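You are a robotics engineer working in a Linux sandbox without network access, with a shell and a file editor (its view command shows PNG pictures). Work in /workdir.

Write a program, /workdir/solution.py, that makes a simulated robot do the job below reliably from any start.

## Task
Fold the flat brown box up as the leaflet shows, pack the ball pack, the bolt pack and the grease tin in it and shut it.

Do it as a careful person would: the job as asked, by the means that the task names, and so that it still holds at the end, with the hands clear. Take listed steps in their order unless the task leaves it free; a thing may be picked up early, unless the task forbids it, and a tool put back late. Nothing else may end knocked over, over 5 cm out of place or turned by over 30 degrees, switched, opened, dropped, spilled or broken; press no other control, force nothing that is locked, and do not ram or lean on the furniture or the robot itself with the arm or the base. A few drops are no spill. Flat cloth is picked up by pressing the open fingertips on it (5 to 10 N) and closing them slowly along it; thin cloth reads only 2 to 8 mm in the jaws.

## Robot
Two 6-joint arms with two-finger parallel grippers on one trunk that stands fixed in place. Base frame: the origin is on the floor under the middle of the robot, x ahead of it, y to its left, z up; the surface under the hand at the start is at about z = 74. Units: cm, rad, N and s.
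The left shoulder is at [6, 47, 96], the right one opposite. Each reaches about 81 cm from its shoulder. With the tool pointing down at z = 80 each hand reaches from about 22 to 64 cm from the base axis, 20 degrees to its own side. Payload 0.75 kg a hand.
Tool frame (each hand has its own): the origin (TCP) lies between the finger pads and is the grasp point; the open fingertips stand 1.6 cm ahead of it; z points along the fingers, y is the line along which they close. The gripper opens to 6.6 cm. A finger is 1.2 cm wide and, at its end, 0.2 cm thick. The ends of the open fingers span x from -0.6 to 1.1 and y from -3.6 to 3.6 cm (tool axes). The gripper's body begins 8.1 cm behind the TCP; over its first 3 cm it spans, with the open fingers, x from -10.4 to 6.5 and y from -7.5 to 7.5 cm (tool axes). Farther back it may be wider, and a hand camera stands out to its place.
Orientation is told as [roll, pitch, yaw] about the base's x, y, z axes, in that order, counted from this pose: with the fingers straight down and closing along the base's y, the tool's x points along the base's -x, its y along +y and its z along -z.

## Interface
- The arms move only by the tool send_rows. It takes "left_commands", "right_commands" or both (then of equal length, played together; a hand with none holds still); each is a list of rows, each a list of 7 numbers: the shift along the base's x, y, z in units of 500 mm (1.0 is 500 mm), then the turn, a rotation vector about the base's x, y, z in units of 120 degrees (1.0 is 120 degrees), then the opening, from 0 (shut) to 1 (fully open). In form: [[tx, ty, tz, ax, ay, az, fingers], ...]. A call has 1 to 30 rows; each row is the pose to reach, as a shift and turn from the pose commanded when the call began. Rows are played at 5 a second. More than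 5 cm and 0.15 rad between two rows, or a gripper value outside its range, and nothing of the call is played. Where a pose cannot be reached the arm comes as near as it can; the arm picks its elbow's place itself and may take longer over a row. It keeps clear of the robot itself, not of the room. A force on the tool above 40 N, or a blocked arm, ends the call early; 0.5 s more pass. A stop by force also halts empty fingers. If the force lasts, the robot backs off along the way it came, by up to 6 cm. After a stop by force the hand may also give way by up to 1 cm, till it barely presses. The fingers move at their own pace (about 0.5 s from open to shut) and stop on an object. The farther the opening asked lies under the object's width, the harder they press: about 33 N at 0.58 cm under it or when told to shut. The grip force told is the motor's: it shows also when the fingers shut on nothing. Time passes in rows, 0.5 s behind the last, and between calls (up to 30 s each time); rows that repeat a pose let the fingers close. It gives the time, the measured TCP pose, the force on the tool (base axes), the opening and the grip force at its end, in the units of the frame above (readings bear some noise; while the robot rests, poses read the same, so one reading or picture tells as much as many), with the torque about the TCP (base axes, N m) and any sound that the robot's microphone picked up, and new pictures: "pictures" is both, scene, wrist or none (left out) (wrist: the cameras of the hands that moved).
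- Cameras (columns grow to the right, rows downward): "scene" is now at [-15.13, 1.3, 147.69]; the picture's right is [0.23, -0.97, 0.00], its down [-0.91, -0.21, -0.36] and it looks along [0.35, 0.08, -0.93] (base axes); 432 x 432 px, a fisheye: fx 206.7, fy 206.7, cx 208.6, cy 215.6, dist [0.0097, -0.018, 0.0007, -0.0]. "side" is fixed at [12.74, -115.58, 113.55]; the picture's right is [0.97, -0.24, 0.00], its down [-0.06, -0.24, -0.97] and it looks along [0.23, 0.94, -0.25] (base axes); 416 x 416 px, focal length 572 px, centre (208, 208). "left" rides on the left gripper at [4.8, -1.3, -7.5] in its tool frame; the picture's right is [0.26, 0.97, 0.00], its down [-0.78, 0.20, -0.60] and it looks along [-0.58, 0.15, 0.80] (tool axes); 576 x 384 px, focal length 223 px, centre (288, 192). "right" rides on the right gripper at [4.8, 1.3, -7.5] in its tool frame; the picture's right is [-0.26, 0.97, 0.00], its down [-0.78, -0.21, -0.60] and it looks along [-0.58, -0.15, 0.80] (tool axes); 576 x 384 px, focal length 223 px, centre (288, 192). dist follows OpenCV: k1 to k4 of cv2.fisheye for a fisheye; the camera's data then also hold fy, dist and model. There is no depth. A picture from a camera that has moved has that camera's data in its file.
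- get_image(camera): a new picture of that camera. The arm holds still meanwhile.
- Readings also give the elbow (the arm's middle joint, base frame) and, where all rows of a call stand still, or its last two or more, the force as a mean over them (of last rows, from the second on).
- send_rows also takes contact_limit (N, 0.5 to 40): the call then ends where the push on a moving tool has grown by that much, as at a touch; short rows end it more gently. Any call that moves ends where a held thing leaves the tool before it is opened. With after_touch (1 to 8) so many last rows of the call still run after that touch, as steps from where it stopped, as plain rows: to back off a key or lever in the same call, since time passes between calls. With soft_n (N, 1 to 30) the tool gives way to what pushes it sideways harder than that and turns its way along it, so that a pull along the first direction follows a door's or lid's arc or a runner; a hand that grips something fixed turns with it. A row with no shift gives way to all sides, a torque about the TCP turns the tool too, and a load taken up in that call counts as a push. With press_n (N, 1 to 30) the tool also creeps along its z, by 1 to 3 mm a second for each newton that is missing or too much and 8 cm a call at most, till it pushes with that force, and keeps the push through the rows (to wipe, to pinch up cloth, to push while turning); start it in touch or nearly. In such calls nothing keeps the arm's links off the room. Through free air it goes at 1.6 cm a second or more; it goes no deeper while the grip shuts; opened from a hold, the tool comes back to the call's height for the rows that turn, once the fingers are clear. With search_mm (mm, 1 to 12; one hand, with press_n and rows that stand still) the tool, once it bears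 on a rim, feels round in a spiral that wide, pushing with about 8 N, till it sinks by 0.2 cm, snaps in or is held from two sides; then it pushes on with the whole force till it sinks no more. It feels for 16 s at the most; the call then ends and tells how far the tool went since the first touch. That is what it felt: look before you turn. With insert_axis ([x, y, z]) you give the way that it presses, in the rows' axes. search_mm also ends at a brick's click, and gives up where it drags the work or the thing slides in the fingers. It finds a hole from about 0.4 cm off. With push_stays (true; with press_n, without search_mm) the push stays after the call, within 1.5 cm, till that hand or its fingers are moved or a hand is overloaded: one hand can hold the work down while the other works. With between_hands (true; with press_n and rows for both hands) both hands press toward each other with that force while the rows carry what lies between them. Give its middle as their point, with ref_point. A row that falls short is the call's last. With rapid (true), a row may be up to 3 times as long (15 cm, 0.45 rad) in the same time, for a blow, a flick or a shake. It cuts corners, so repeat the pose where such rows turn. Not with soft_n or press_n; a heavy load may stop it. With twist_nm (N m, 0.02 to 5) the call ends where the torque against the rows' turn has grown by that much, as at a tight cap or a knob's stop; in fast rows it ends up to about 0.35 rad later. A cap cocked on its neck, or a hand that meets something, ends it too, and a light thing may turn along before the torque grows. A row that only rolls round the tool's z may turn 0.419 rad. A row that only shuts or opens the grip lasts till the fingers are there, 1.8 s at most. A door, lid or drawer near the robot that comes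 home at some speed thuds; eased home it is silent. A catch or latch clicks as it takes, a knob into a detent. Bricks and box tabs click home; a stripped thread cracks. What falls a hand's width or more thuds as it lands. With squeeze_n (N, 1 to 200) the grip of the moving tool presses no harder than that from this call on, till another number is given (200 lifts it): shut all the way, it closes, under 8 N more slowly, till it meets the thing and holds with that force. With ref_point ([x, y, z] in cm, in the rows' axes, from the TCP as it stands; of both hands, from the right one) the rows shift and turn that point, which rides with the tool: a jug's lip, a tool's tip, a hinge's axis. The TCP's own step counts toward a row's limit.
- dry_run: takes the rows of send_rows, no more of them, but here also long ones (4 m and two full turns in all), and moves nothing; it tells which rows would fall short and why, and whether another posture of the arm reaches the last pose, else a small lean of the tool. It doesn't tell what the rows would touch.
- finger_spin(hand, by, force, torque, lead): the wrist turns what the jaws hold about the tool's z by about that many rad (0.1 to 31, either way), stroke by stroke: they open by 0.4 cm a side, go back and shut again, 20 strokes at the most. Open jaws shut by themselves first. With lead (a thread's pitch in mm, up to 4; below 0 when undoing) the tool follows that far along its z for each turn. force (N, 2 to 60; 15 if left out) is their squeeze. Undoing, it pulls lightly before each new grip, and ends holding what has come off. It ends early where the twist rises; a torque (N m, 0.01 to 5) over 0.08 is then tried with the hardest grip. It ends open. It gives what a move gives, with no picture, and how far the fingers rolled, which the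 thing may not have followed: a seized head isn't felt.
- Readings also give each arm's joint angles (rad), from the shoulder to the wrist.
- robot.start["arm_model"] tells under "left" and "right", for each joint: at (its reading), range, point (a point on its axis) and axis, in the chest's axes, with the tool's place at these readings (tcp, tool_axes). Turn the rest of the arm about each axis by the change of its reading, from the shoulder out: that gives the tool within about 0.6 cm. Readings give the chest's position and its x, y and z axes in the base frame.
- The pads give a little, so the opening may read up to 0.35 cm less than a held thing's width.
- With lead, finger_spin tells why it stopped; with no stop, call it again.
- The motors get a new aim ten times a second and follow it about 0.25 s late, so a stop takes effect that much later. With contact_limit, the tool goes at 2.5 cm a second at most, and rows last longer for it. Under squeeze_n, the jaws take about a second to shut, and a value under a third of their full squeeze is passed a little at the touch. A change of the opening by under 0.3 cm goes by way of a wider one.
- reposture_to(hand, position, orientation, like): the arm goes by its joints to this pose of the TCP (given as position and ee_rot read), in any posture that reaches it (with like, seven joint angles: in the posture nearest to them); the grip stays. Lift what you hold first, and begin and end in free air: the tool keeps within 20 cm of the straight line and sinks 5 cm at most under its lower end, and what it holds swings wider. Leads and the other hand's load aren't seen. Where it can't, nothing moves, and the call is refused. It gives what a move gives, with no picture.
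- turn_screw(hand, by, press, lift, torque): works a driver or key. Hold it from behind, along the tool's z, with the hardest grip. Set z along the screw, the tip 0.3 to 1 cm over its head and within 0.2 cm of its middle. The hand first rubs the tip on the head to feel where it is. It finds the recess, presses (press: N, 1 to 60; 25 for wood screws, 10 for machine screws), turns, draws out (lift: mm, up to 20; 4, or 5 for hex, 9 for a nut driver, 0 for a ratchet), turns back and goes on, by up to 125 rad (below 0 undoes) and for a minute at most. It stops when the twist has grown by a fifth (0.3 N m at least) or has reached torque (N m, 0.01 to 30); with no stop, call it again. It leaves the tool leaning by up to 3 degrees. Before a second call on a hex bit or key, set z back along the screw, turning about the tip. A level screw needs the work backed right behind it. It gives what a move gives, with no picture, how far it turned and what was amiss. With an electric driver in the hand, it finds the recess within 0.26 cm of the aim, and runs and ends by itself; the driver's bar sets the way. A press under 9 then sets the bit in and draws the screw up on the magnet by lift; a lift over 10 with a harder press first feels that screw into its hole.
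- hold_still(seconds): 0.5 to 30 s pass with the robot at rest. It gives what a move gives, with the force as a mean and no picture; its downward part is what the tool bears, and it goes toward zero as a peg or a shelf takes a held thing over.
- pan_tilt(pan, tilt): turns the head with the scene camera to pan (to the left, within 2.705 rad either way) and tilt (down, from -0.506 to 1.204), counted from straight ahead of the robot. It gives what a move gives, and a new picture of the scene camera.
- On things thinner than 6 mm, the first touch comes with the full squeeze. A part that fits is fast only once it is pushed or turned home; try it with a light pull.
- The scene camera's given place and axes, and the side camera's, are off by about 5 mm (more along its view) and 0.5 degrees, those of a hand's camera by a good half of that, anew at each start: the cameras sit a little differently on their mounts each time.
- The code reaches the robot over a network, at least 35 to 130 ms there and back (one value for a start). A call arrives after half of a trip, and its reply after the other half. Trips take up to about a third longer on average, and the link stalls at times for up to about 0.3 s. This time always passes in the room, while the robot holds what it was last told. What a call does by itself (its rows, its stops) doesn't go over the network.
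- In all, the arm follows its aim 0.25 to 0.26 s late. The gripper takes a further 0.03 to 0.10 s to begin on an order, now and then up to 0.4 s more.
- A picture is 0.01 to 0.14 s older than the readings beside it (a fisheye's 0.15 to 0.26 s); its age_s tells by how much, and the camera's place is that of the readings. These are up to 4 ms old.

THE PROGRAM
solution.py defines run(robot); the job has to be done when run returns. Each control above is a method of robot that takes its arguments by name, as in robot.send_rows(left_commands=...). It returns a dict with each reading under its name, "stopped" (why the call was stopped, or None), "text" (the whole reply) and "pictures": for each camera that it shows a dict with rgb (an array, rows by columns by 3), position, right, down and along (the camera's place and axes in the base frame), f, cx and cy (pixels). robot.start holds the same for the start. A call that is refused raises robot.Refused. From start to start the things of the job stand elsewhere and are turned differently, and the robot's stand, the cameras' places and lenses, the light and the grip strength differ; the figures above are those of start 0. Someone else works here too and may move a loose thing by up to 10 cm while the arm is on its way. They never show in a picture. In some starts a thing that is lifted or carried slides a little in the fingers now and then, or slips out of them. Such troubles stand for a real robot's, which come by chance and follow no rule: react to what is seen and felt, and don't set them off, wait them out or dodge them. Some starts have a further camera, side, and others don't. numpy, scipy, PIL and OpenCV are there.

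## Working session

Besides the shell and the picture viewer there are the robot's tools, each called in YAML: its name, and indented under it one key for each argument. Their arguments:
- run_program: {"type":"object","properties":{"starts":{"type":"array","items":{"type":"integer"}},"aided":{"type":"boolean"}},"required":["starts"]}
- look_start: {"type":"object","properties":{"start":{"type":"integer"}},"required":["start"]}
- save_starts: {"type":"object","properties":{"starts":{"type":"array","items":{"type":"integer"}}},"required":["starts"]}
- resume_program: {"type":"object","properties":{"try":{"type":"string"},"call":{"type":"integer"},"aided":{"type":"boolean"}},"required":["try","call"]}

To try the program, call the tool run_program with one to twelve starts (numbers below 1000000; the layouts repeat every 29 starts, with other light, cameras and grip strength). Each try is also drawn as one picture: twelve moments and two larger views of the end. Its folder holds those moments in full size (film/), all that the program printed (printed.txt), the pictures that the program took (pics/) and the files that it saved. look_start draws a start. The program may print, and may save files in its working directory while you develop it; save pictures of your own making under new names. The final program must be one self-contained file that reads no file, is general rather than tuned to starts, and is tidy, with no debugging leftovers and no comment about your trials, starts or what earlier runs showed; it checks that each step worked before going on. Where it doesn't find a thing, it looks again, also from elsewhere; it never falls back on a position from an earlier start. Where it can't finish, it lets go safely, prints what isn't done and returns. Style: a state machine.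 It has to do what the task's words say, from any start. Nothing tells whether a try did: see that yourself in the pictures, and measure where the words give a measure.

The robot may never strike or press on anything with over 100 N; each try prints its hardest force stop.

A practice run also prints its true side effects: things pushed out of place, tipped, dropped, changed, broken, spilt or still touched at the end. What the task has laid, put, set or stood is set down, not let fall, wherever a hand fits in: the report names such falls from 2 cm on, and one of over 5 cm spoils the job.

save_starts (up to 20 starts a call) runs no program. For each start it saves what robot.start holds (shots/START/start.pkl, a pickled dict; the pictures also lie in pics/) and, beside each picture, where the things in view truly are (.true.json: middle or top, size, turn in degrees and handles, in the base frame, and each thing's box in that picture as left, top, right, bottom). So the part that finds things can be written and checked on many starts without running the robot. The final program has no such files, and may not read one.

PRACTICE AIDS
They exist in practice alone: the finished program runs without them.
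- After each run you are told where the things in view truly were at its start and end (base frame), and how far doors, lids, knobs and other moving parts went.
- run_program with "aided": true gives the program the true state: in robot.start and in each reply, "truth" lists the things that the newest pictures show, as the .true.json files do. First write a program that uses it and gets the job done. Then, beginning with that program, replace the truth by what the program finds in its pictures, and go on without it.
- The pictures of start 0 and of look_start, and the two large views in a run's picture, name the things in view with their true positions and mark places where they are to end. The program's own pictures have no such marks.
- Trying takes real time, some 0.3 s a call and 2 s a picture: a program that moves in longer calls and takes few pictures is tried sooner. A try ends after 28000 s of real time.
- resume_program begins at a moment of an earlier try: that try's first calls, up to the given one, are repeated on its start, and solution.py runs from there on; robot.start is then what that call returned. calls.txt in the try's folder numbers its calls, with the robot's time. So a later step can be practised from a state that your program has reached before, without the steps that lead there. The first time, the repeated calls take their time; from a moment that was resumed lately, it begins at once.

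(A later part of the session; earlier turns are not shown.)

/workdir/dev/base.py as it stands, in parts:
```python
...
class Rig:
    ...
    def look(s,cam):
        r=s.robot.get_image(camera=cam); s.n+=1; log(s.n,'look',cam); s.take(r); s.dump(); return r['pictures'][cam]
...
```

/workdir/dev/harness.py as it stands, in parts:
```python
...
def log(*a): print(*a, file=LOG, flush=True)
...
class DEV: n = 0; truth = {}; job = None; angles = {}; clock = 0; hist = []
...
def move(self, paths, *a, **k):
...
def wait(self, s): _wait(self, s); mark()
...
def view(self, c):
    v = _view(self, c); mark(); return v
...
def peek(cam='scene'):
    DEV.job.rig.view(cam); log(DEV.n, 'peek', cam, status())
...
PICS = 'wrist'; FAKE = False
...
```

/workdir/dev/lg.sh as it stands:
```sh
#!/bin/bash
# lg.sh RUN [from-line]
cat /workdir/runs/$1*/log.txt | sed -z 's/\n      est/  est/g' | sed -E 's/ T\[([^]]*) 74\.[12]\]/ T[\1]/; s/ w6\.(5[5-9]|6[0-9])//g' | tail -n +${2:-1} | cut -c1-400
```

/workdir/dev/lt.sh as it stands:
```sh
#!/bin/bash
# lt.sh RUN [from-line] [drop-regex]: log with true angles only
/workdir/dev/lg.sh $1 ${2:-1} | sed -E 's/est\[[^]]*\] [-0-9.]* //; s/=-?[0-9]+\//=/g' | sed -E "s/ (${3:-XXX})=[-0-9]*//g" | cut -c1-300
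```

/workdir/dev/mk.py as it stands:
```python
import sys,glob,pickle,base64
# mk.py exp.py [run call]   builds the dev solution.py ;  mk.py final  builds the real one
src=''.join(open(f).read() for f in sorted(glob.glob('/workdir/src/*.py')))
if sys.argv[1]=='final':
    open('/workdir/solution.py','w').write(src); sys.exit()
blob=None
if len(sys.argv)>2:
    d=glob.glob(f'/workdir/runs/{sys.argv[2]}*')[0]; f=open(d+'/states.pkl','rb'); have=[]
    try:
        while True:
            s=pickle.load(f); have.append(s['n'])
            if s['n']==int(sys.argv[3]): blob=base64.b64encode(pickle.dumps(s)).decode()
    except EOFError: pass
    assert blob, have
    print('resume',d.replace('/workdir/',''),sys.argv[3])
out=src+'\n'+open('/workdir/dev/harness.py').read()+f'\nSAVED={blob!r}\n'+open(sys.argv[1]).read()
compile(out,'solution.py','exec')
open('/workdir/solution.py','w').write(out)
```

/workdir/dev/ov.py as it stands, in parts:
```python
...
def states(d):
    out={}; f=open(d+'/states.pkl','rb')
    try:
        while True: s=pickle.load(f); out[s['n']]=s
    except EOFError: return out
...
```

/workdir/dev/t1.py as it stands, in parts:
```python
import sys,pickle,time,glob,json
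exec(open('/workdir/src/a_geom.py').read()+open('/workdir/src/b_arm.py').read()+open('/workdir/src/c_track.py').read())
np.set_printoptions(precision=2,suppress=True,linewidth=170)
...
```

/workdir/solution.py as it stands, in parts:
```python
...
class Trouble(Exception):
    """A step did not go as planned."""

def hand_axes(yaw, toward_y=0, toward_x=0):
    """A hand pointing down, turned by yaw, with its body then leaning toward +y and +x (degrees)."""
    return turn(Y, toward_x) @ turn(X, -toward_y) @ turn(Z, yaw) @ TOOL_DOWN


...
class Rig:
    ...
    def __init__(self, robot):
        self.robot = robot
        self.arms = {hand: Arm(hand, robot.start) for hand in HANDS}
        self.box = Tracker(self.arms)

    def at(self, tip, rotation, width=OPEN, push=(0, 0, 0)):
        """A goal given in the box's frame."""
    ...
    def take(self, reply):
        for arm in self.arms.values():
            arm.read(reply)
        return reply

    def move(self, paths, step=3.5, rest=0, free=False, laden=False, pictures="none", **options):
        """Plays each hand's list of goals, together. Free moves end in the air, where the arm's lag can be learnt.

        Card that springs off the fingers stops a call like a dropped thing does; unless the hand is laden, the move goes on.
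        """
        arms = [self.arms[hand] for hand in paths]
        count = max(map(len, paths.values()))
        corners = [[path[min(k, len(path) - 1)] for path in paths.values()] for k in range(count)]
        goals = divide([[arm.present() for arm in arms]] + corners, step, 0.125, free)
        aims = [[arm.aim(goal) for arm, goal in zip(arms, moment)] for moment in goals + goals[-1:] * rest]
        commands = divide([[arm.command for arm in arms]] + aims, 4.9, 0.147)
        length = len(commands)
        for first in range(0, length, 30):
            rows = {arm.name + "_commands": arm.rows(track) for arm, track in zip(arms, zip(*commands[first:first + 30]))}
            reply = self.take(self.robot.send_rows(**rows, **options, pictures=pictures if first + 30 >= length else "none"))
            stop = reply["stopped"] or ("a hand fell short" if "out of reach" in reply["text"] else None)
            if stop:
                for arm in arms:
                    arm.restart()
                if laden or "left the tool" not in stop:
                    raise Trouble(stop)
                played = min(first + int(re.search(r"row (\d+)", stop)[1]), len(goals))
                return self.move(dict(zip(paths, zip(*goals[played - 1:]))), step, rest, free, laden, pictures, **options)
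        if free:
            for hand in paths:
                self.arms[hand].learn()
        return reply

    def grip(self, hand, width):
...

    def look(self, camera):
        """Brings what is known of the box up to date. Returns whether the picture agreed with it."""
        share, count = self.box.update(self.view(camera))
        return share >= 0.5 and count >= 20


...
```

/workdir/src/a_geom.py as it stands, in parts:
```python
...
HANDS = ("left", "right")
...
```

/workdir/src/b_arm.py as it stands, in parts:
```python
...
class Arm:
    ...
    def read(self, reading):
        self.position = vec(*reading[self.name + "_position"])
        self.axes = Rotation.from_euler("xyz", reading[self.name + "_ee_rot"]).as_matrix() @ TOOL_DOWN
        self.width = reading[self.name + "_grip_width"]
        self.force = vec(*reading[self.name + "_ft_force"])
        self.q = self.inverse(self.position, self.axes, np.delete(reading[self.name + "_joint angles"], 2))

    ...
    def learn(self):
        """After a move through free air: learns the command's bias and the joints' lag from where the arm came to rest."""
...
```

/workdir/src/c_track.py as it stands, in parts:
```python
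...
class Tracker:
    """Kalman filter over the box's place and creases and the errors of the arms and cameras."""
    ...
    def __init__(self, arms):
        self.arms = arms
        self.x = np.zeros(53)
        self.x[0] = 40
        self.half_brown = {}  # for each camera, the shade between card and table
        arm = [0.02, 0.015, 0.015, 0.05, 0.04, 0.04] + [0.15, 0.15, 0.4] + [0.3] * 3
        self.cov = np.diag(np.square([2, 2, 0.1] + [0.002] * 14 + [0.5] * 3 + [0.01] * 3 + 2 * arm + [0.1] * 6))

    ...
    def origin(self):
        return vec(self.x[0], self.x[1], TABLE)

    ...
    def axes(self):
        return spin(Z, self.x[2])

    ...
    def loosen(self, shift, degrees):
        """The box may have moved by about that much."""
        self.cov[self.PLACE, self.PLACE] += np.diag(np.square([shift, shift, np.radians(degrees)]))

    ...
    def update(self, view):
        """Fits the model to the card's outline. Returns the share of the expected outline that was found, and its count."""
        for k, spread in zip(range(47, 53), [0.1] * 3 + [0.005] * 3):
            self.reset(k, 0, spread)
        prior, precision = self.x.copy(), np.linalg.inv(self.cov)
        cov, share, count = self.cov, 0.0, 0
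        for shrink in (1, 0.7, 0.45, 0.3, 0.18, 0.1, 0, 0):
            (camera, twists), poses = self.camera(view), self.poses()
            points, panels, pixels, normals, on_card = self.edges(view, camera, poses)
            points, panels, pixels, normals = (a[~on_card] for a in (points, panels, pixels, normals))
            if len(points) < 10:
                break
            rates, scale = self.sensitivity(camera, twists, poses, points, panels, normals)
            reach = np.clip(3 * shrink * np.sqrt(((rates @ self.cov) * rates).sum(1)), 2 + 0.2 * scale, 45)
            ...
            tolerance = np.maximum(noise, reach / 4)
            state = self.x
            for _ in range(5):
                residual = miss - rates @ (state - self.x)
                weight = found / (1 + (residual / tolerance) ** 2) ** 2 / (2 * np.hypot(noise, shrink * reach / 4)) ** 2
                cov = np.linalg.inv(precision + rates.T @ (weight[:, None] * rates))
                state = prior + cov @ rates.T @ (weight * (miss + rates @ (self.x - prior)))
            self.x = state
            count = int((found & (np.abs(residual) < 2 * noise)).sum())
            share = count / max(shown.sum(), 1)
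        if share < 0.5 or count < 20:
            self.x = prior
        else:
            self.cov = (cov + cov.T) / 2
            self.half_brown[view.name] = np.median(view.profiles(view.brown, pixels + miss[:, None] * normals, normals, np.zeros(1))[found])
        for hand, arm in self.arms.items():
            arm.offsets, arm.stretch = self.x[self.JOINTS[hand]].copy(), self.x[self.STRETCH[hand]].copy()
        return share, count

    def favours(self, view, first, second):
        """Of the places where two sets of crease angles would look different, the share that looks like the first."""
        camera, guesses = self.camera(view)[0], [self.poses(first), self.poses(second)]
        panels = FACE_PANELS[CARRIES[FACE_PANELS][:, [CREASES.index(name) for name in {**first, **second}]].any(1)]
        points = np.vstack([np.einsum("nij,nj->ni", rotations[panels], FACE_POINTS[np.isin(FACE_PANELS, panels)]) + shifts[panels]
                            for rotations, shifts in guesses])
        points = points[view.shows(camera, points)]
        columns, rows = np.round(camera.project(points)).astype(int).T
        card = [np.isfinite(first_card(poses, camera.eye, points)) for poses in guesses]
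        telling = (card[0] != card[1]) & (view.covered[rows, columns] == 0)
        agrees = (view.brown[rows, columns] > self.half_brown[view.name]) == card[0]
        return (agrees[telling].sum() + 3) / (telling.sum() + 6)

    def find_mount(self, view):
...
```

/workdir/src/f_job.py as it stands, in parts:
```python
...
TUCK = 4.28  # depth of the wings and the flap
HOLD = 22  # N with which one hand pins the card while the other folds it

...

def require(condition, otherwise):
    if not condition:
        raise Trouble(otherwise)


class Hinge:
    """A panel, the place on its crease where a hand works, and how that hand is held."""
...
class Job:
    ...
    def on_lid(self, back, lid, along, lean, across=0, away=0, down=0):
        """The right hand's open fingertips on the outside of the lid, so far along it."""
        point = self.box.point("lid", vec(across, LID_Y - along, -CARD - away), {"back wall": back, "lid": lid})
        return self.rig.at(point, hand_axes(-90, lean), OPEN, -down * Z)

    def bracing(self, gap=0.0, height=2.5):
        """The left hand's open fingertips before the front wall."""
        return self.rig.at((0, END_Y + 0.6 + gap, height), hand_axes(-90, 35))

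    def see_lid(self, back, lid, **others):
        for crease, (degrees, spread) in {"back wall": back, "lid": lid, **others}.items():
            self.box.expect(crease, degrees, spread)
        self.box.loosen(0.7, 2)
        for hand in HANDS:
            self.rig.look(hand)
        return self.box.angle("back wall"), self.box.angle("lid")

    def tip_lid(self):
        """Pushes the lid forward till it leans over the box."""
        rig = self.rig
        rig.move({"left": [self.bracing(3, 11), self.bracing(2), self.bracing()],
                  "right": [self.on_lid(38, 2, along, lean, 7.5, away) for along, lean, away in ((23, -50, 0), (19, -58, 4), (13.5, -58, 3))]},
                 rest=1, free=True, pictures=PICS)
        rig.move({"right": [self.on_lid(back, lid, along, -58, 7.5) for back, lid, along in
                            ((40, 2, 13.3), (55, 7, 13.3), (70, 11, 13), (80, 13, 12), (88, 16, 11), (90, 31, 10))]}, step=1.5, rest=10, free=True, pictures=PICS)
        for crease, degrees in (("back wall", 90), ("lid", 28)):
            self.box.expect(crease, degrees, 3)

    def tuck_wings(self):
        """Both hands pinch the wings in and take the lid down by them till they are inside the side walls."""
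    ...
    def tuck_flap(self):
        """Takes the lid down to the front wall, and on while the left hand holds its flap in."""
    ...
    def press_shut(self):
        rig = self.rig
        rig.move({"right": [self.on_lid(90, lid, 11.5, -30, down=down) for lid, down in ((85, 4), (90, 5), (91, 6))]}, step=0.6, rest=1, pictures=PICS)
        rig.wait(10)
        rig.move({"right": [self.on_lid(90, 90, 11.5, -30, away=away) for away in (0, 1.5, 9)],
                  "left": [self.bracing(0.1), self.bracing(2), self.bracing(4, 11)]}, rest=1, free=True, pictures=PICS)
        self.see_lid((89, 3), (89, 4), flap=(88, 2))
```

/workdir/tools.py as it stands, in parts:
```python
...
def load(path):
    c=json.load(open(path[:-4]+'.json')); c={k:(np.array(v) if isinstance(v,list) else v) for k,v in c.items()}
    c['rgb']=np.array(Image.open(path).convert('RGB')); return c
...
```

```bash
cd /workdir && cat > dev/e20.py <<'E'
def experiment(j):
    g=j.rig
    g.move({'left':[j.bracing(3,11),j.bracing(2),j.bracing(-3.7),j.bracing(0,4)]},step=1.5,rest=1,free=True); j.box.x[1]-=3.6; j.see_lid((40,4),(3,3))
    log('== tip'); j.tip_lid(); log('== wings'); j.tuck_wings()
    if not FAKE and min(DEV.angles['far wing'],DEV.angles['near wing'])<75: return
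    log('== flap'); j.tuck_flap(); log('== press'); j.press_shut()
    for k in range(3): j.rig.wait(20); peek('left')
E
python3 dev/mk.py dev/e20.py 038 349 && python3 dev/fake.py 2 2>&1 | tail -18; python3 -c "
import pickle
S=pickle.load(open('shots/2/start.pkl','rb'))
print([j['range'] for j in S['arm_model']['right']['joints']] if 'joints' in S['arm_model']['right'] else S['arm_model']['right'])"
```

```text
resume runs/038_start2 349
== tip
WARN 354 right box flap=0.0 right box far wing=0.1
WARN 355 right box far wing=0.1
== wings
WARN 360 right reach=59.1 right joints=[30. 65. 37. 65. 95. 93.]
WARN 361 right joints=[32. 65. 42. 68. 91. 97.]
WARN 362 right joints=[ 33.  66.  47.  72.  83. 102.] left box near wing=0.8
WARN 363 right joints=[33. 64. 49. 71. 79. 99.] left box near wing=1.3
== flap
== press
END 387 t=139 est[37.6 1.0] 1.4 T[37.6 4.4 74.1] 2 FS=91/90 NS=90/90 FFE=89/90 NFE=90/90 FBE=85/86 NBE=84/86 FW=89/90 WT=90/90 IW=90/90 BW=89/40 lid=89/0 FWG=88/56 NWG=88/56 flap=88/86
{'at': [1.07024, 0.39898, 0.0, 1.40813, 0.0014, 1.35717, 1.06325], 'range': [[-3.05433, 3.05433], [-1.81514, 1.22173], [0.0, 0.0], [0.03491, 3.10669], [-3.05433, 3.05433], [-1.8326, 2.19911], [-3.05433, 3.05433]], 'point': [[6.0, -47.0, -4.81], [6.0, -47.0, 0.0], [6.0, -47.0, 0.0], [14.23, -31.96, 25.33], [23.56, -14.9, 20.65], [28.23, -6.38, 18.31], [28.1, -6.58, 7.84]], 'axis': [[0.0, 0.0, 1.0], [-0.8773, 0.48, 0.0], [0.0, 0.0, 0.0], [-0.8773, 0.48, 0.0], [0.4666, 0.8529, -0.234], [-0.8771, 0.4803, 0.0014], [-0.0121, -0.0192, -0.9997]], 'slides': [False, False, False, False, False, False, False], 'tcp': [27.99, -6.76, -1.66], 'tool_axes': [[-0.9999, -0.0056, 0.0114], [-0.0058, 0.9998, -0.0191], [-0.0113, -0.0192, -0.9998]]}
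```

```bash
cd /workdir && python3 - <<'E'
p='/workdir/src/f_job.py'; s=open(p).read()
old=s[s.index('        """Pushes the lid forward till'):s.index('        rig.move({"right": [self.on_lid(back, lid, along, -58, 7.5)')]
new='''        """Pushes the box to where both hands reach round it, and the lid forward till it leans over the box."""
        rig, shift = self.rig, SHUT_Y - self.box.origin[1]
        rig.move({"left": [self.bracing(3, 11), self.bracing(2)]}, rest=1, free=True)
        rig.move({"left": [self.bracing(shift - 0.1)]}, step=1.5, rest=1, free=True)
        self.box.x[Tracker.PLACE][:2] += shift * self.box.axes[:2, 1]
        back, lid = self.see_lid((39, 4), (3, 3))
        rig.move({"left": [self.bracing()],
                  "right": [self.on_lid(back, lid, along, lean, 7.5, away) for along, lean, away in ((23, -50, 0), (19, -58, 4), (13.5, -58, 3))]},
                 rest=1, free=True, pictures=PICS)
'''
s=s.replace(old,new).replace('HOLD = 22 ','SHUT_Y = -4  # where the box stands while it is shut\nHOLD = 22 ')
open(p,'w').write(s)
E
sed -i '/j.bracing(3,11)/d' dev/e20.py; python3 dev/mk.py dev/e20.py 038 349 && python3 dev/fake.py 2 2>&1 | tail -18
```

```text
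resume runs/038_start2 349
== tip
WARN 355 right box flap=0.1 right box lid=0.1 right box far wing=0.1
WARN 356 right box far wing=0.1
== wings
WARN 363 left box near wing=0.8
WARN 364 left box near wing=1.3
== flap
== press
END 388 t=139 est[37.8 -4.0] 1.4 T[37.6 4.4 74.1] 2 FS=91/90 NS=90/90 FFE=89/90 NFE=90/90 FBE=85/86 NBE=84/86 FW=89/90 WT=90/90 IW=90/90 BW=89/40 lid=89/0 FWG=88/56 NWG=88/56 flap=88/86
```

resume_program:
  try: "runs/038_start2"
  call: 349
  aided: true

```text
start 2: the program ran to its end; ended at 797 s after 39 calls; force stops 0; side effects: none; picture: runs/040_start2/film.png
truly, at the start (base frame, cm): flat brown box middle [40.1, -5.7, 74.1], turned -174.0 degrees; ball pack middle [46.1, 25.2, 75.0], turned -84.0 degrees; flat brown box inside top [40.1, -5.9, 74.3], turned -174.0 degrees; bolt pack middle [58.5, 23.0, 75.0], turned -61.0 degrees; grease tin middle [33.4, 19.5, 75.0], turned -3.0 degrees; flat brown box right side middle [28.9, -6.8, 74.1], turned to -0.0 degrees (shut 90.0, open 0.0); flat brown box right front ear middle [27.8, 3.9, 74.1], turned to -0.0 degrees (shut 90.0, open 0.0); flat brown box right back ear middle [29.9, -17.5, 74.1], turned to 0.0 degrees (shut 90.0, open 0.0); flat brown box front wall middle [39.1, 5.1, 74.1], turned to -0.0 degrees (shut 90.0, open 0.0); flat brown box back wall middle [41.2, -16.5, 74.1], turned to -0.0 degrees (shut 90.0, open 0.0); flat brown box wall top middle [38.8, 8.1, 74.1], turned to -0.0 degrees (shut 90.0, open 0.0); flat brown box inner wall middle [38.5, 11.0, 74.1], turned to -0.0 degrees (shut 90.0, open 0.0); flat brown box right lid wing middle [32.1, -28.1, 74.1], turned to 0.0 degrees (shut 90.0, open 0.0); flat brown box left side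 middle [51.4, -4.6, 74.1], turned to -0.0 degrees (shut 90.0, open 0.0); flat brown box lid middle [42.2, -26.7, 74.1], turned to 0.0 degrees (shut 90.0, open 0.0); flat brown box left front ear middle [50.3, 6.1, 74.1], turned to -0.0 degrees (shut 90.0, open 0.0)
truly, at the end (base frame, cm): flat brown box middle [38.6, -4.7, 74.1], turned -172.0 degrees; ball pack middle [35.1, -2.3, 75.3], turned -81.0 degrees; flat brown box inside top [38.7, -4.8, 74.3], turned -172.0 degrees; bolt pack middle [41.1, -1.1, 75.3], turned -83.0 degrees; grease tin middle [38.7, -8.1, 75.3], turned 6.0 degrees; flat brown box wall top middle [37.6, 3.1, 79.5], turned to 89.2 degrees (shut 90.0, open 0.0); flat brown box front wall middle [37.5, 3.4, 76.8], turned to 89.5 degrees (shut 90.0, open 0.0); flat brown box inner wall middle [37.6, 2.7, 76.8], turned to 90.0 degrees (shut 90.0, open 0.0); flat brown box lid middle [38.7, -5.1, 79.1], turned to 92.0 degrees (shut 90.0, open 0.0); flat brown box lid flap middle [37.7, 2.4, 76.6], turned to 88.4 degrees (shut 90.0, open 0.0); flat brown box right lid wing middle [30.5, -6.0, 77.1], turned to 88.0 degrees (shut 90.0, open 0.0); flat brown box left side middle [47.2, -3.5, 76.8], turned to 89.8 degrees (shut 90.0, open 0.0); flat brown box right side middle [30.0, -5.9, 76.8], turned to 89.5 degrees (shut 90.0, open 0.0); flat brown box back wall middle [39.7, -12.7, 76.8], turned to 90.4 degrees (shut 90.0, open 0.0); flat brown box right back ear middle [34.0, -13.2, 76.8], turned to 90.0 degrees (shut 90.0, open 0.0); leaflet middle [69.6, -9.0, 87.3], turned -91.0 degrees
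truly, parts that move: flat brown box right side turns from 90 (shut) to 0 (open) degrees: -0 at the start, -0 to 89.5 on the way, 89.5 at the end; flat brown box right front ear turns from 90 (shut) to 0 (open) degrees: -0 at the start, -0 to -0 on the way, -0 at the end; flat brown box right back ear turns from 90 (shut) to 0 (open) degrees: 0 at the start, 0 to 90.1 on the way, 90 at the end; flat brown box front wall turns from 90 (shut) to 0 (open) degrees: -0 at the start, -0 to 89.5 on the way, 89.5 at the end; flat brown box back wall turns from 90 (shut) to 0 (open) degrees: -0 at the start, -0 to 90.5 on the way, 90.4 at the end; flat brown box wall top turns from 90 (shut) to 0 (open) degrees: -0 at the start, -0 to 89.6 on the way, 89.2 at the end; flat brown box inner wall turns from 90 (shut) to 0 (open) degrees: -0 at the start, -0 to 90 on the way, 90 at the end; flat brown box right lid wing turns from 90 (shut) to 0 (open) degrees: 0 at the start, 0 to 111.9 on the way, 88 at the end
```

```bash
cd /workdir && dev/lt.sh 040 1 'FS|NS|FFE|NFE|WT|IW|FBE|NBE|FW' | sed -E 's/ e[0-9.]+ / /g; s/ w0.00//; s/ w6.5.//'
```

```text
== tip
350 t=663 |l [0.07 10.71 2.47] d[0.07 -0.04 -0.03] F[-4 2 3]
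351 t=666 |l [0.06 0.20 2.40] d[0.06 0.17 -0.10] F[-4 5 2]
352 see left 0.96/176 T[38.1 -4.3] 1 BW=40 FWG=55 NWG=56 flap=87
353 see right 0.95/197 T[38.1 -4.3] 1 BW=40 FWG=55 NWG=56 flap=87
354 t=671 |l [0.09 8.75 2.42] d[0.09 0.00 -0.08] F[-1 3 -1] |r [7.31 -24.46 9.90] d[-0.19 0.10 -0.02] F[0 -0 2]  T[38.1 -4.4] 1 BW=40 FWG=55 NWG=56 flap=87
356 t=680 |r [7.88 -3.39 14.23] d[0.38 -0.15 0.08] F[-3 -3 3]  T[38.1 -4.5] 2 BW=90 lid=29 FWG=55 NWG=56 flap=87
== wings
357 t=685 |l [-12.09 -1.93 15.00] d[-0.13 -0.14 0.12] F[1 -1 2] w0.03  T[38.1 -4.5] 2 BW=90 lid=30 FWG=55 NWG=56 flap=87
358 see left 0.87/166 T[38.1 -4.5] 2 BW=90 lid=30 FWG=55 NWG=56 flap=87
359 see right 0.94/65 T[38.1 -4.5] 2 BW=90 lid=30 FWG=55 NWG=56 flap=87
360 t=688 |r [7.19 -3.13 13.84] d[0.13 -0.20 -0.19] F[-7 -4 2] |l [-10.72 -1.76 13.43] d[-0.27 -0.14 0.02] F[1 -9 -1] w0.03  T[38.0 -4.5] 2 BW=90 lid=23 FWG=56 NWG=57 flap=87
361 t=691 |r [4.79 -3.06 13.96] d[0.12 -0.15 -0.07] F[13 1 -1] |l [-7.34 -1.04 13.10] d[0.43 0.13 -0.09] F[-5 8 -1] w0.03  T[37.6 -4.6] 5 BW=88 lid=23 FWG=99 NWG=112 flap=87
362 t=693 |r [4.79 -1.18 12.57] d[0.12 -0.27 0.15] F[-2 -5 4] |l [-7.40 0.61 11.18] d[0.37 0.04 0.01] F[-2 -6 -2] w0.03  T[37.7 -4.8] 7 BW=90 lid=33 FWG=99 NWG=112 flap=87
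363 t=695 |r [5.03 0.67 9.80] d[0.36 -0.37 0.27] F[4 -3 5] |l [-7.60 2.22 7.52] d[0.18 0.22 -0.33] F[-4 3 1] w0.03  T[37.9 -4.9 74.3] 8 tilt1 BW=90 lid=54 FWG=99 NWG=109 flap=87
364 t=698 |r [7.43 -0.72 11.32] d[-0.07 -0.01 -0.08] F[7 3 -3] |l [-11.33 1.72 10.76] d[0.14 0.11 -0.11] F[-1 0 -3] w0.03  T[38.6 -4.6] 8 BW=90 lid=56 FWG=88 NWG=88 flap=87
365 see left 0.93/151 T[38.6 -4.6] 8 BW=90 lid=56 FWG=88 NWG=88 flap=87
366 see right 0.75/87 T[38.6 -4.6] 8 BW=90 lid=56 FWG=88 NWG=88 flap=87
wing in near wing 0.5
wing in far wing 0.970873786407767
369 t=705 |l [-0.31 8.72 2.42] d[-0.31 -0.03 -0.08] F[-2 5 2]  T[38.6 -4.7] 8 BW=90 lid=56 FWG=88 NWG=88 flap=87
== flap
370 t=707 |r [-0.11 -0.14 13.88] d[-0.11 0.08 0.01] F[5 3 -2]
371 t=709 |r [-0.02 2.04 9.79] d[-0.02 -0.28 -0.40] F[-5 -4 2]  T[38.6 -4.7] 7 BW=90 lid=68 FWG=88 NWG=88 flap=87
372 t=711 |l [0.03 8.94 9.60] d[0.03 -0.03 0.04] F[-2 4 2]
373 see left 0.96/85 T[38.6 -4.7] 8 BW=90 lid=68 FWG=88 NWG=88 flap=87
374 see right 1.00/137 T[38.6 -4.7] 8 BW=90 lid=68 FWG=88 NWG=88 flap=87
375 t=714 |l [0.19 6.81 8.20] d[0.19 -0.04 0.07] F[-2 5 2]  T[38.6 -4.7] 8 BW=90 lid=69 FWG=88 NWG=88 flap=106
376 t=717 |l [0.10 7.17 6.19] d[0.10 -0.04 0.00] F[-1 1 4] |r [0.15 2.58 7.39] d[0.15 -0.55 -0.32] F[-4 -4 4]  T[38.6 -4.7] 8 BW=88 lid=84 FWG=88 NWG=88 flap=107
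377 t=720 |l [0.14 8.92 2.50] d[0.14 0.07 -0.00] F[-2 5 2]  T[38.6 -4.7] 8 BW=89 lid=84 FWG=88 NWG=88 flap=94
== press
378 t=722 |r [0.04 2.85 5.42] d[0.04 -0.51 -0.10] F[-5 -6 10]  T[38.6 -4.7] 8 BW=90 lid=92 FWG=88 NWG=88 flap=89
380 t=734 |r [0.14 3.19 14.64] d[0.14 -0.16 -0.08] F[-0 -1 -4] |l [0.06 12.46 11.16] d[0.06 -0.29 0.16] F[3 -5 -2]  T[38.6 -4.7] 8 BW=90 lid=92 FWG=88 NWG=88 flap=88
381 see left 0.96/212 T[38.6 -4.7] 8 BW=90 lid=92 FWG=88 NWG=88 flap=88
382 see right 0.94/192 T[38.6 -4.7] 8 BW=90 lid=92 FWG=88 NWG=88 flap=88
384 peek left T[38.6 -4.7] 8 BW=90 lid=92 FWG=88 NWG=88 flap=88
386 peek left T[38.6 -4.7] 8 BW=90 lid=92 FWG=88 NWG=88 flap=88
388 peek left T[38.6 -4.7] 8 BW=90 lid=92 FWG=88 NWG=88 flap=88
END 388 t=797 T[38.6 -4.7] 8 BW=90 lid=92 FWG=88 NWG=88 flap=88
```

View /workdir/runs/040_start2/film.png

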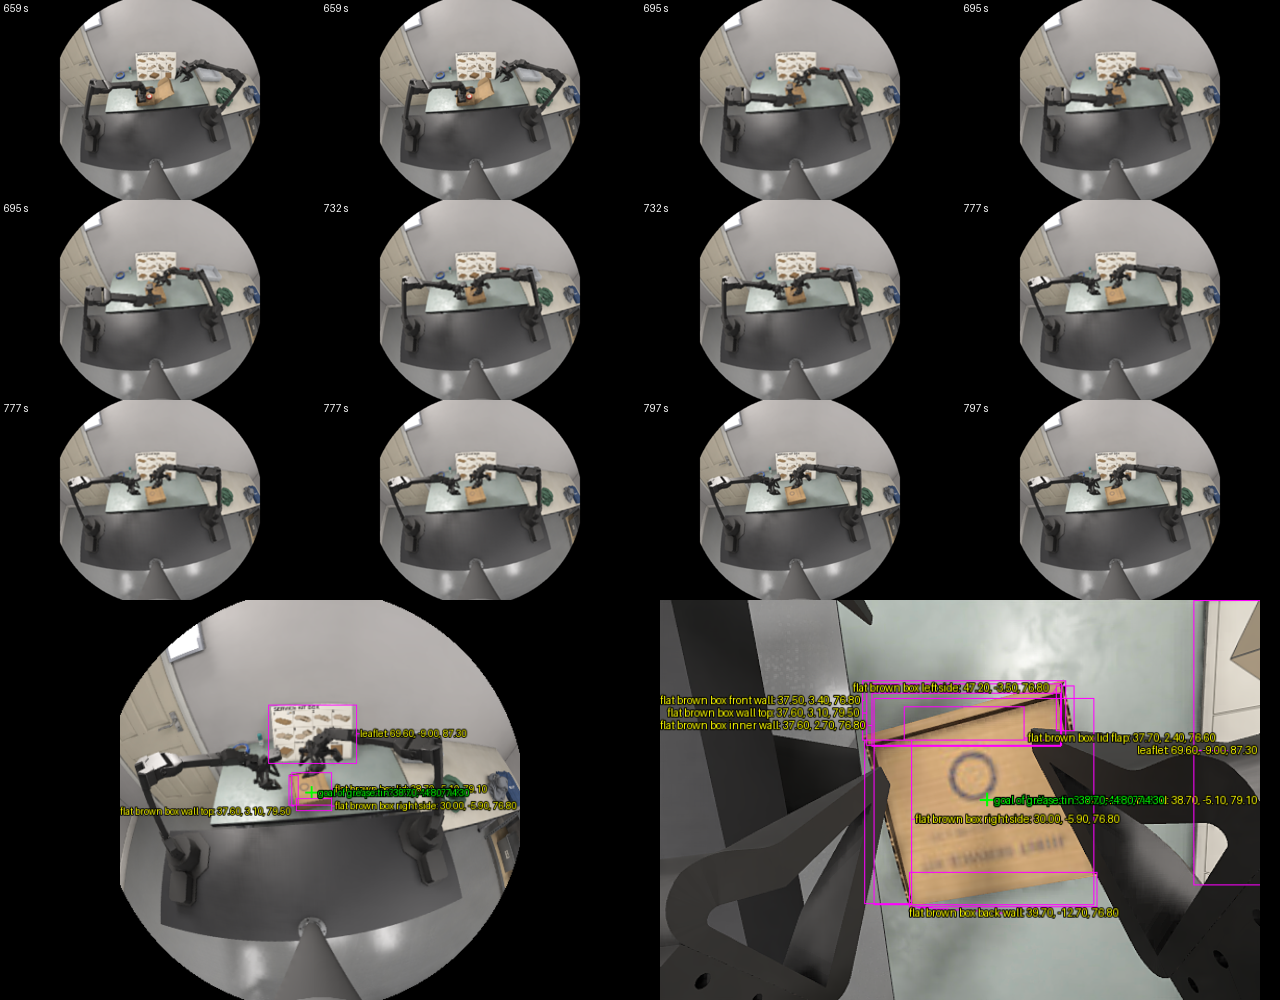

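```bash
cd /workdir
cp -r src /tmp/src_040; for f in runs/028*/log.txt runs/029*/log.txt runs/034*/log.txt runs/038*/log.txt; do echo $f; grep -B1 '^held' $f | grep -v '^--' | paste - - | sed -E 's/^[0-9]+ t=[0-9]+ \|(.) \[[^]]*\] (d\[[^]]*\]).*held (0\.[0-9][0-9]?)[0-9]* est[^T]*T[^]]*\] [-0-9]+/\1 \2 \3/; s/=-?[0-9]+\//=/g; s/ (FFE|NFE|FBE|NBE)=[-0-9]+//g; s/ (FS|NS|FW|WT|IW)=(8[6-9]|9[0-3])//g'; done | cut -c1-90 | paste - - | column -t -s$'\t'; echo; cat runs/02[89]*/log.txt runs/03[48]*/log.txt | grep ' see ' | awk '{split($4,a,"/"); n++; if (a[1]<0.6||a[2]<20) {k++; print $1,$3,$4}} END{print n,k}' | tr '\n' ';'
```

```text
158 right 0.35/6;155 right 0.52/11;186 left 0.09/6;188 left 0.19/12;189 right 0.02/1;193 left 0.35/42;194 right 0.12/10;195 scene 0.59/182;158 right 0.39/7;189 left 0.04/3;191 left 0.20/12;192 right 0.02/1;196 left 0.46/52;197 right 0.09/8;198 scene 0.38/115;183 right 0.40/8;170 right 0.40/8;160 right 0.37/7;301 18;bash: column: command not found
```

```bash
cd /workdir && for f in runs/028*/log.txt runs/029*/log.txt runs/034*/log.txt runs/038*/log.txt; do grep -B1 '^held' $f | grep -v '^--' | paste - - | sed -E 's/^[0-9]+ t=[0-9]+ \|(.) \[[^]]*\] (d\[[^]]*\]).*held (0\.[0-9][0-9]?)[0-9]* est[^T]*T[^]]*\] [-0-9]+/\1 \2 \3/; s/=-?[0-9]+\//=/g; s/ (FFE|NFE|FBE|NBE)=[-0-9]+//g; s/ (FS|NS|FW|WT|IW)=(8[6-9]|9[0-3])//g'; done | cut -c1-70 | paste - - 
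```

```text
r d[-3.83 3.27 -0.45] 0.36 FS=10	r d[-0.13 0.00 -0.18] 0.67 FS=37
r d[0.13 0.01 -0.09] 0.46 FS=33	r d[-0.18 0.06 -0.14] 0.58 FS=37
r d[0.05 -0.42 -0.49] 0.83 NS=31	r d[0.50 -0.29 -0.04] 0.83 NS=40
l d[0.06 -0.46 0.30] 0.85 WT=16 IW=30	l d[-0.14 -1.55 0.61] 0.86 FW=8 WT=13 IW=31
r d[0.14 -0.18 -0.22] 0.46 FS=31	r d[-0.07 -0.06 -0.19] 0.56 FS=36
r d[-0.07 -0.06 -0.41] 0.82 NS=28	r d[0.12 0.13 -0.08] 0.83 NS=33
l d[-0.06 -0.97 0.49] 0.77 FW=3 WT=16 IW=37	l d[-0.16 -1.47 0.67] 0.86 FW=6 WT=13 IW=32
r d[-0.02 -0.01 -0.18] 0.55 FS=33	r d[-0.20 0.07 -0.24] 0.59 FS=36
r d[0.03 -0.10 -0.21] 0.83 FS=95 NS=33	r d[0.46 -0.01 0.13] 0.83 FS=95 NS=41
l d[-0.02 -0.85 0.43] 0.86 WT=14 IW=38	l d[-0.13 -1.55 0.63] 0.87 FW=6 WT=11 IW=35
r d[-1.24 0.69 -0.34] 0.15 FS=10	r d[-0.32 0.06 -0.42] 0.67 FS=41
r d[-0.55 0.21 -0.35] 0.88 FS=42	r d[0.37 -0.26 -0.34] 0.83 NS=30
r d[0.52 -0.08 0.04] 0.83 NS=37	l d[-0.48 -1.86 0.66] 0.88 FW=8 WT=15 IW=34
l d[-0.34 -1.56 0.55] 0.88 FW=5 WT=14 IW=30	r d[0.07 -0.28 -0.21] 0.51 FS=31
r d[-0.11 -0.02 -0.11] 0.58 FS=35	r d[0.34 -0.21 -0.33] 0.70 NS=28
r d[0.31 0.18 0.14] 0.83 NS=36	l d[-0.42 -1.46 0.56] 0.86 FW=6 WT=14 IW=37
l d[-0.22 -1.43 0.59] 0.86 FW=6 WT=12 IW=33	r d[-0.07 -0.09 -0.29] 0.58 FS=30
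r d[-0.19 0.02 -0.12] 0.57 FS=36	r d[0.25 -0.14 -0.30] 0.83 NS=31
r d[0.35 0.02 0.05] 0.83 NS=38	l d[-0.19 -0.38 0.40] 0.86 WT=15 IW=25
l d[0.02 -0.64 0.58] 0.86 WT=14 IW=31	r d[0.15 -0.56 -0.55] 0.2 FW=25
r d[-0.01 -0.27 -0.39] 0.21 FW=34	r d[-0.34 -0.03 -0.35] 0.78 FW=41
r d[-0.30 0.05 -0.18] 0.71 FW=40	r d[0.44 -0.24 -0.26] 0.5 FW=94 NW=27
r d[0.15 -0.01 -0.01] 0.57 FW=94 NW=30	r d[0.34 0.85 0.80] 0.5 FW=94 NW=91 flap=44
r d[-0.33 2.03 0.44] 0.66 FW=94 NW=91 flap=59	r d[0.08 -0.44 -0.41] 0.21 FW=26
r d[-0.13 -0.10 -0.21] 0.21 FW=37	r d[-0.41 -0.14 -0.35] 0.78 FW=43
r d[-0.50 0.05 -0.16] 0.78 FW=42	r d[0.45 -0.25 -0.31] 0.5 FW=56 NW=26
r d[0.04 0.18 -0.16] 0.57 FW=56 NW=28	r d[0.66 0.87 0.85] 0.55 FW=56 NW=56 flap=45
r d[-0.42 2.27 0.25] 0.62 FW=56 NW=56 flap=61	
```

```bash
cd /workdir && python3 - <<'E'
import re
# ---- tracker / rig
p='src/c_track.py'; s=open(p).read()
s=s.replace('''Returns the share of the expected outline that was found, and its count."""''','''Returns 1 if the picture fits, -1 if it doesn't, 0 if it shows too little."""''')
s=s.replace("cov, share, count = self.cov, 0.0, 0","cov, expected, count = self.cov, 0, 0")
s=s.replace('''            count = int((found & (np.abs(residual) < 2 * noise)).sum())
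            share = count / max(shown.sum(), 1)
        if share < 0.5 or count < 20:
''','''            expected, count = shown.sum(), (found & (np.abs(residual) < 2 * noise)).sum()
        if count < max(expected / 2, 20):
''')
s=s.replace('''        return share, count
''','''        return 1 if count >= max(expected / 2, 20) else -int(expected >= 30 and count < 0.4 * expected)
''')
s=s.replace('''    def favours(self, view, first, second):
        """Of the places where two sets of crease angles would look different, the share that looks like the first."""
''','''    def favours(self, first, second, *views):
        """Of the places where two sets of crease angles would look different, the share that looks like the first."""
        votes = np.concatenate([self.votes(view, first, second) for view in views])
        return (votes.sum() + 3) / (len(votes) + 6)

    def votes(self, view, first, second):
''')
s=s.replace('''        return (agrees[telling].sum() + 3) / (telling.sum() + 6)
''','''        return agrees[telling]
''')
s=s.replace("self.half_brown = {}  #","self.half_brown = dict.fromkeys((*HANDS, \"scene\"), 0.35)  #")
open(p,'w').write(s)

p='src/d_rig.py'; s=open(p).read()
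s=s.replace('''        self.box = Tracker(self.arms)
''','''        self.box = Tracker(self.arms)
        self.clicks = 0
''')
s=s.replace('''            arm.read(reply)
        return reply
''','''            arm.read(reply)
        self.clicks += reply["text"].count("click")
        return reply
''')
s=s.replace("laden=False, pictures=\"none\", **options):","laden=False, **options):")
s=s.replace('''        length = len(commands)
        for first in range(0, length, 30):''','''        for first in range(0, len(commands), 30):''')
s=s.replace('''**options, pictures=pictures if first + 30 >= length else "none"))''','''**options, pictures="none"))''')
s=s.replace("step, rest, free, laden, pictures, **options)","step, rest, free, laden, **options)")
s=s.replace('''                self.arms[hand].learn()
        return reply
''','''                self.arms[hand].learn()
''')
i=s.index("    def look(self, camera):")
s=s[:i]+'''    def look(self, *hands, shift=0.3, degrees=1):
        """Brings what is known of the box up to date; it may have moved by about that much."""
        self.box.loosen(shift, degrees)
        fits = [self.box.update(self.view(hand)) for hand in hands]
        require(max(fits) > 0 or min(fits) == 0 or self.box.update(self.view("scene")) > 0, "the box isn't where it was")

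'''
s=s.replace('''def hand_axes(''','''def require(condition, otherwise):
    if not condition:
        raise Trouble(otherwise)


def hand_axes(''',1)
open(p,'w').write(s)
E
grep -h -o 'half_brown.*' -m1 /dev/null; python3 - <<'E'
import sys; sys.path.insert(0,'/workdir/dev'); sys.argv=['x']
import os; os.chdir('/workdir')
from ov import *
for d in sorted(glob.glob('runs/02[89]*'))+['runs/040_start2']:
    S=states(d); print(d,{k:round(float(v),2) for k,v in S[max(S)]['box']['half_brown'].items()})
E
```

```text
runs/028_start10 {'scene': 0.31, 'left': 0.31, 'right': 0.3}
runs/028_start13 {'scene': 0.25, 'left': 0.33, 'right': 0.23}
runs/028_start2 {'scene': 0.24, 'left': 0.17, 'right': 0.31}
runs/028_start5 {'scene': 0.08, 'left': 0.32, 'right': 0.26}
runs/029_start10 {'scene': 0.35, 'left': 0.31, 'right': 0.31}
runs/029_start2 {'scene': 0.21, 'left': 0.17, 'right': 0.31}
runs/029_start5 {'scene': 0.07, 'left': 0.31, 'right': 0.26}
runs/040_start2 {'scene': 0.23, 'left': 0.2, 'right': 0.34}
```

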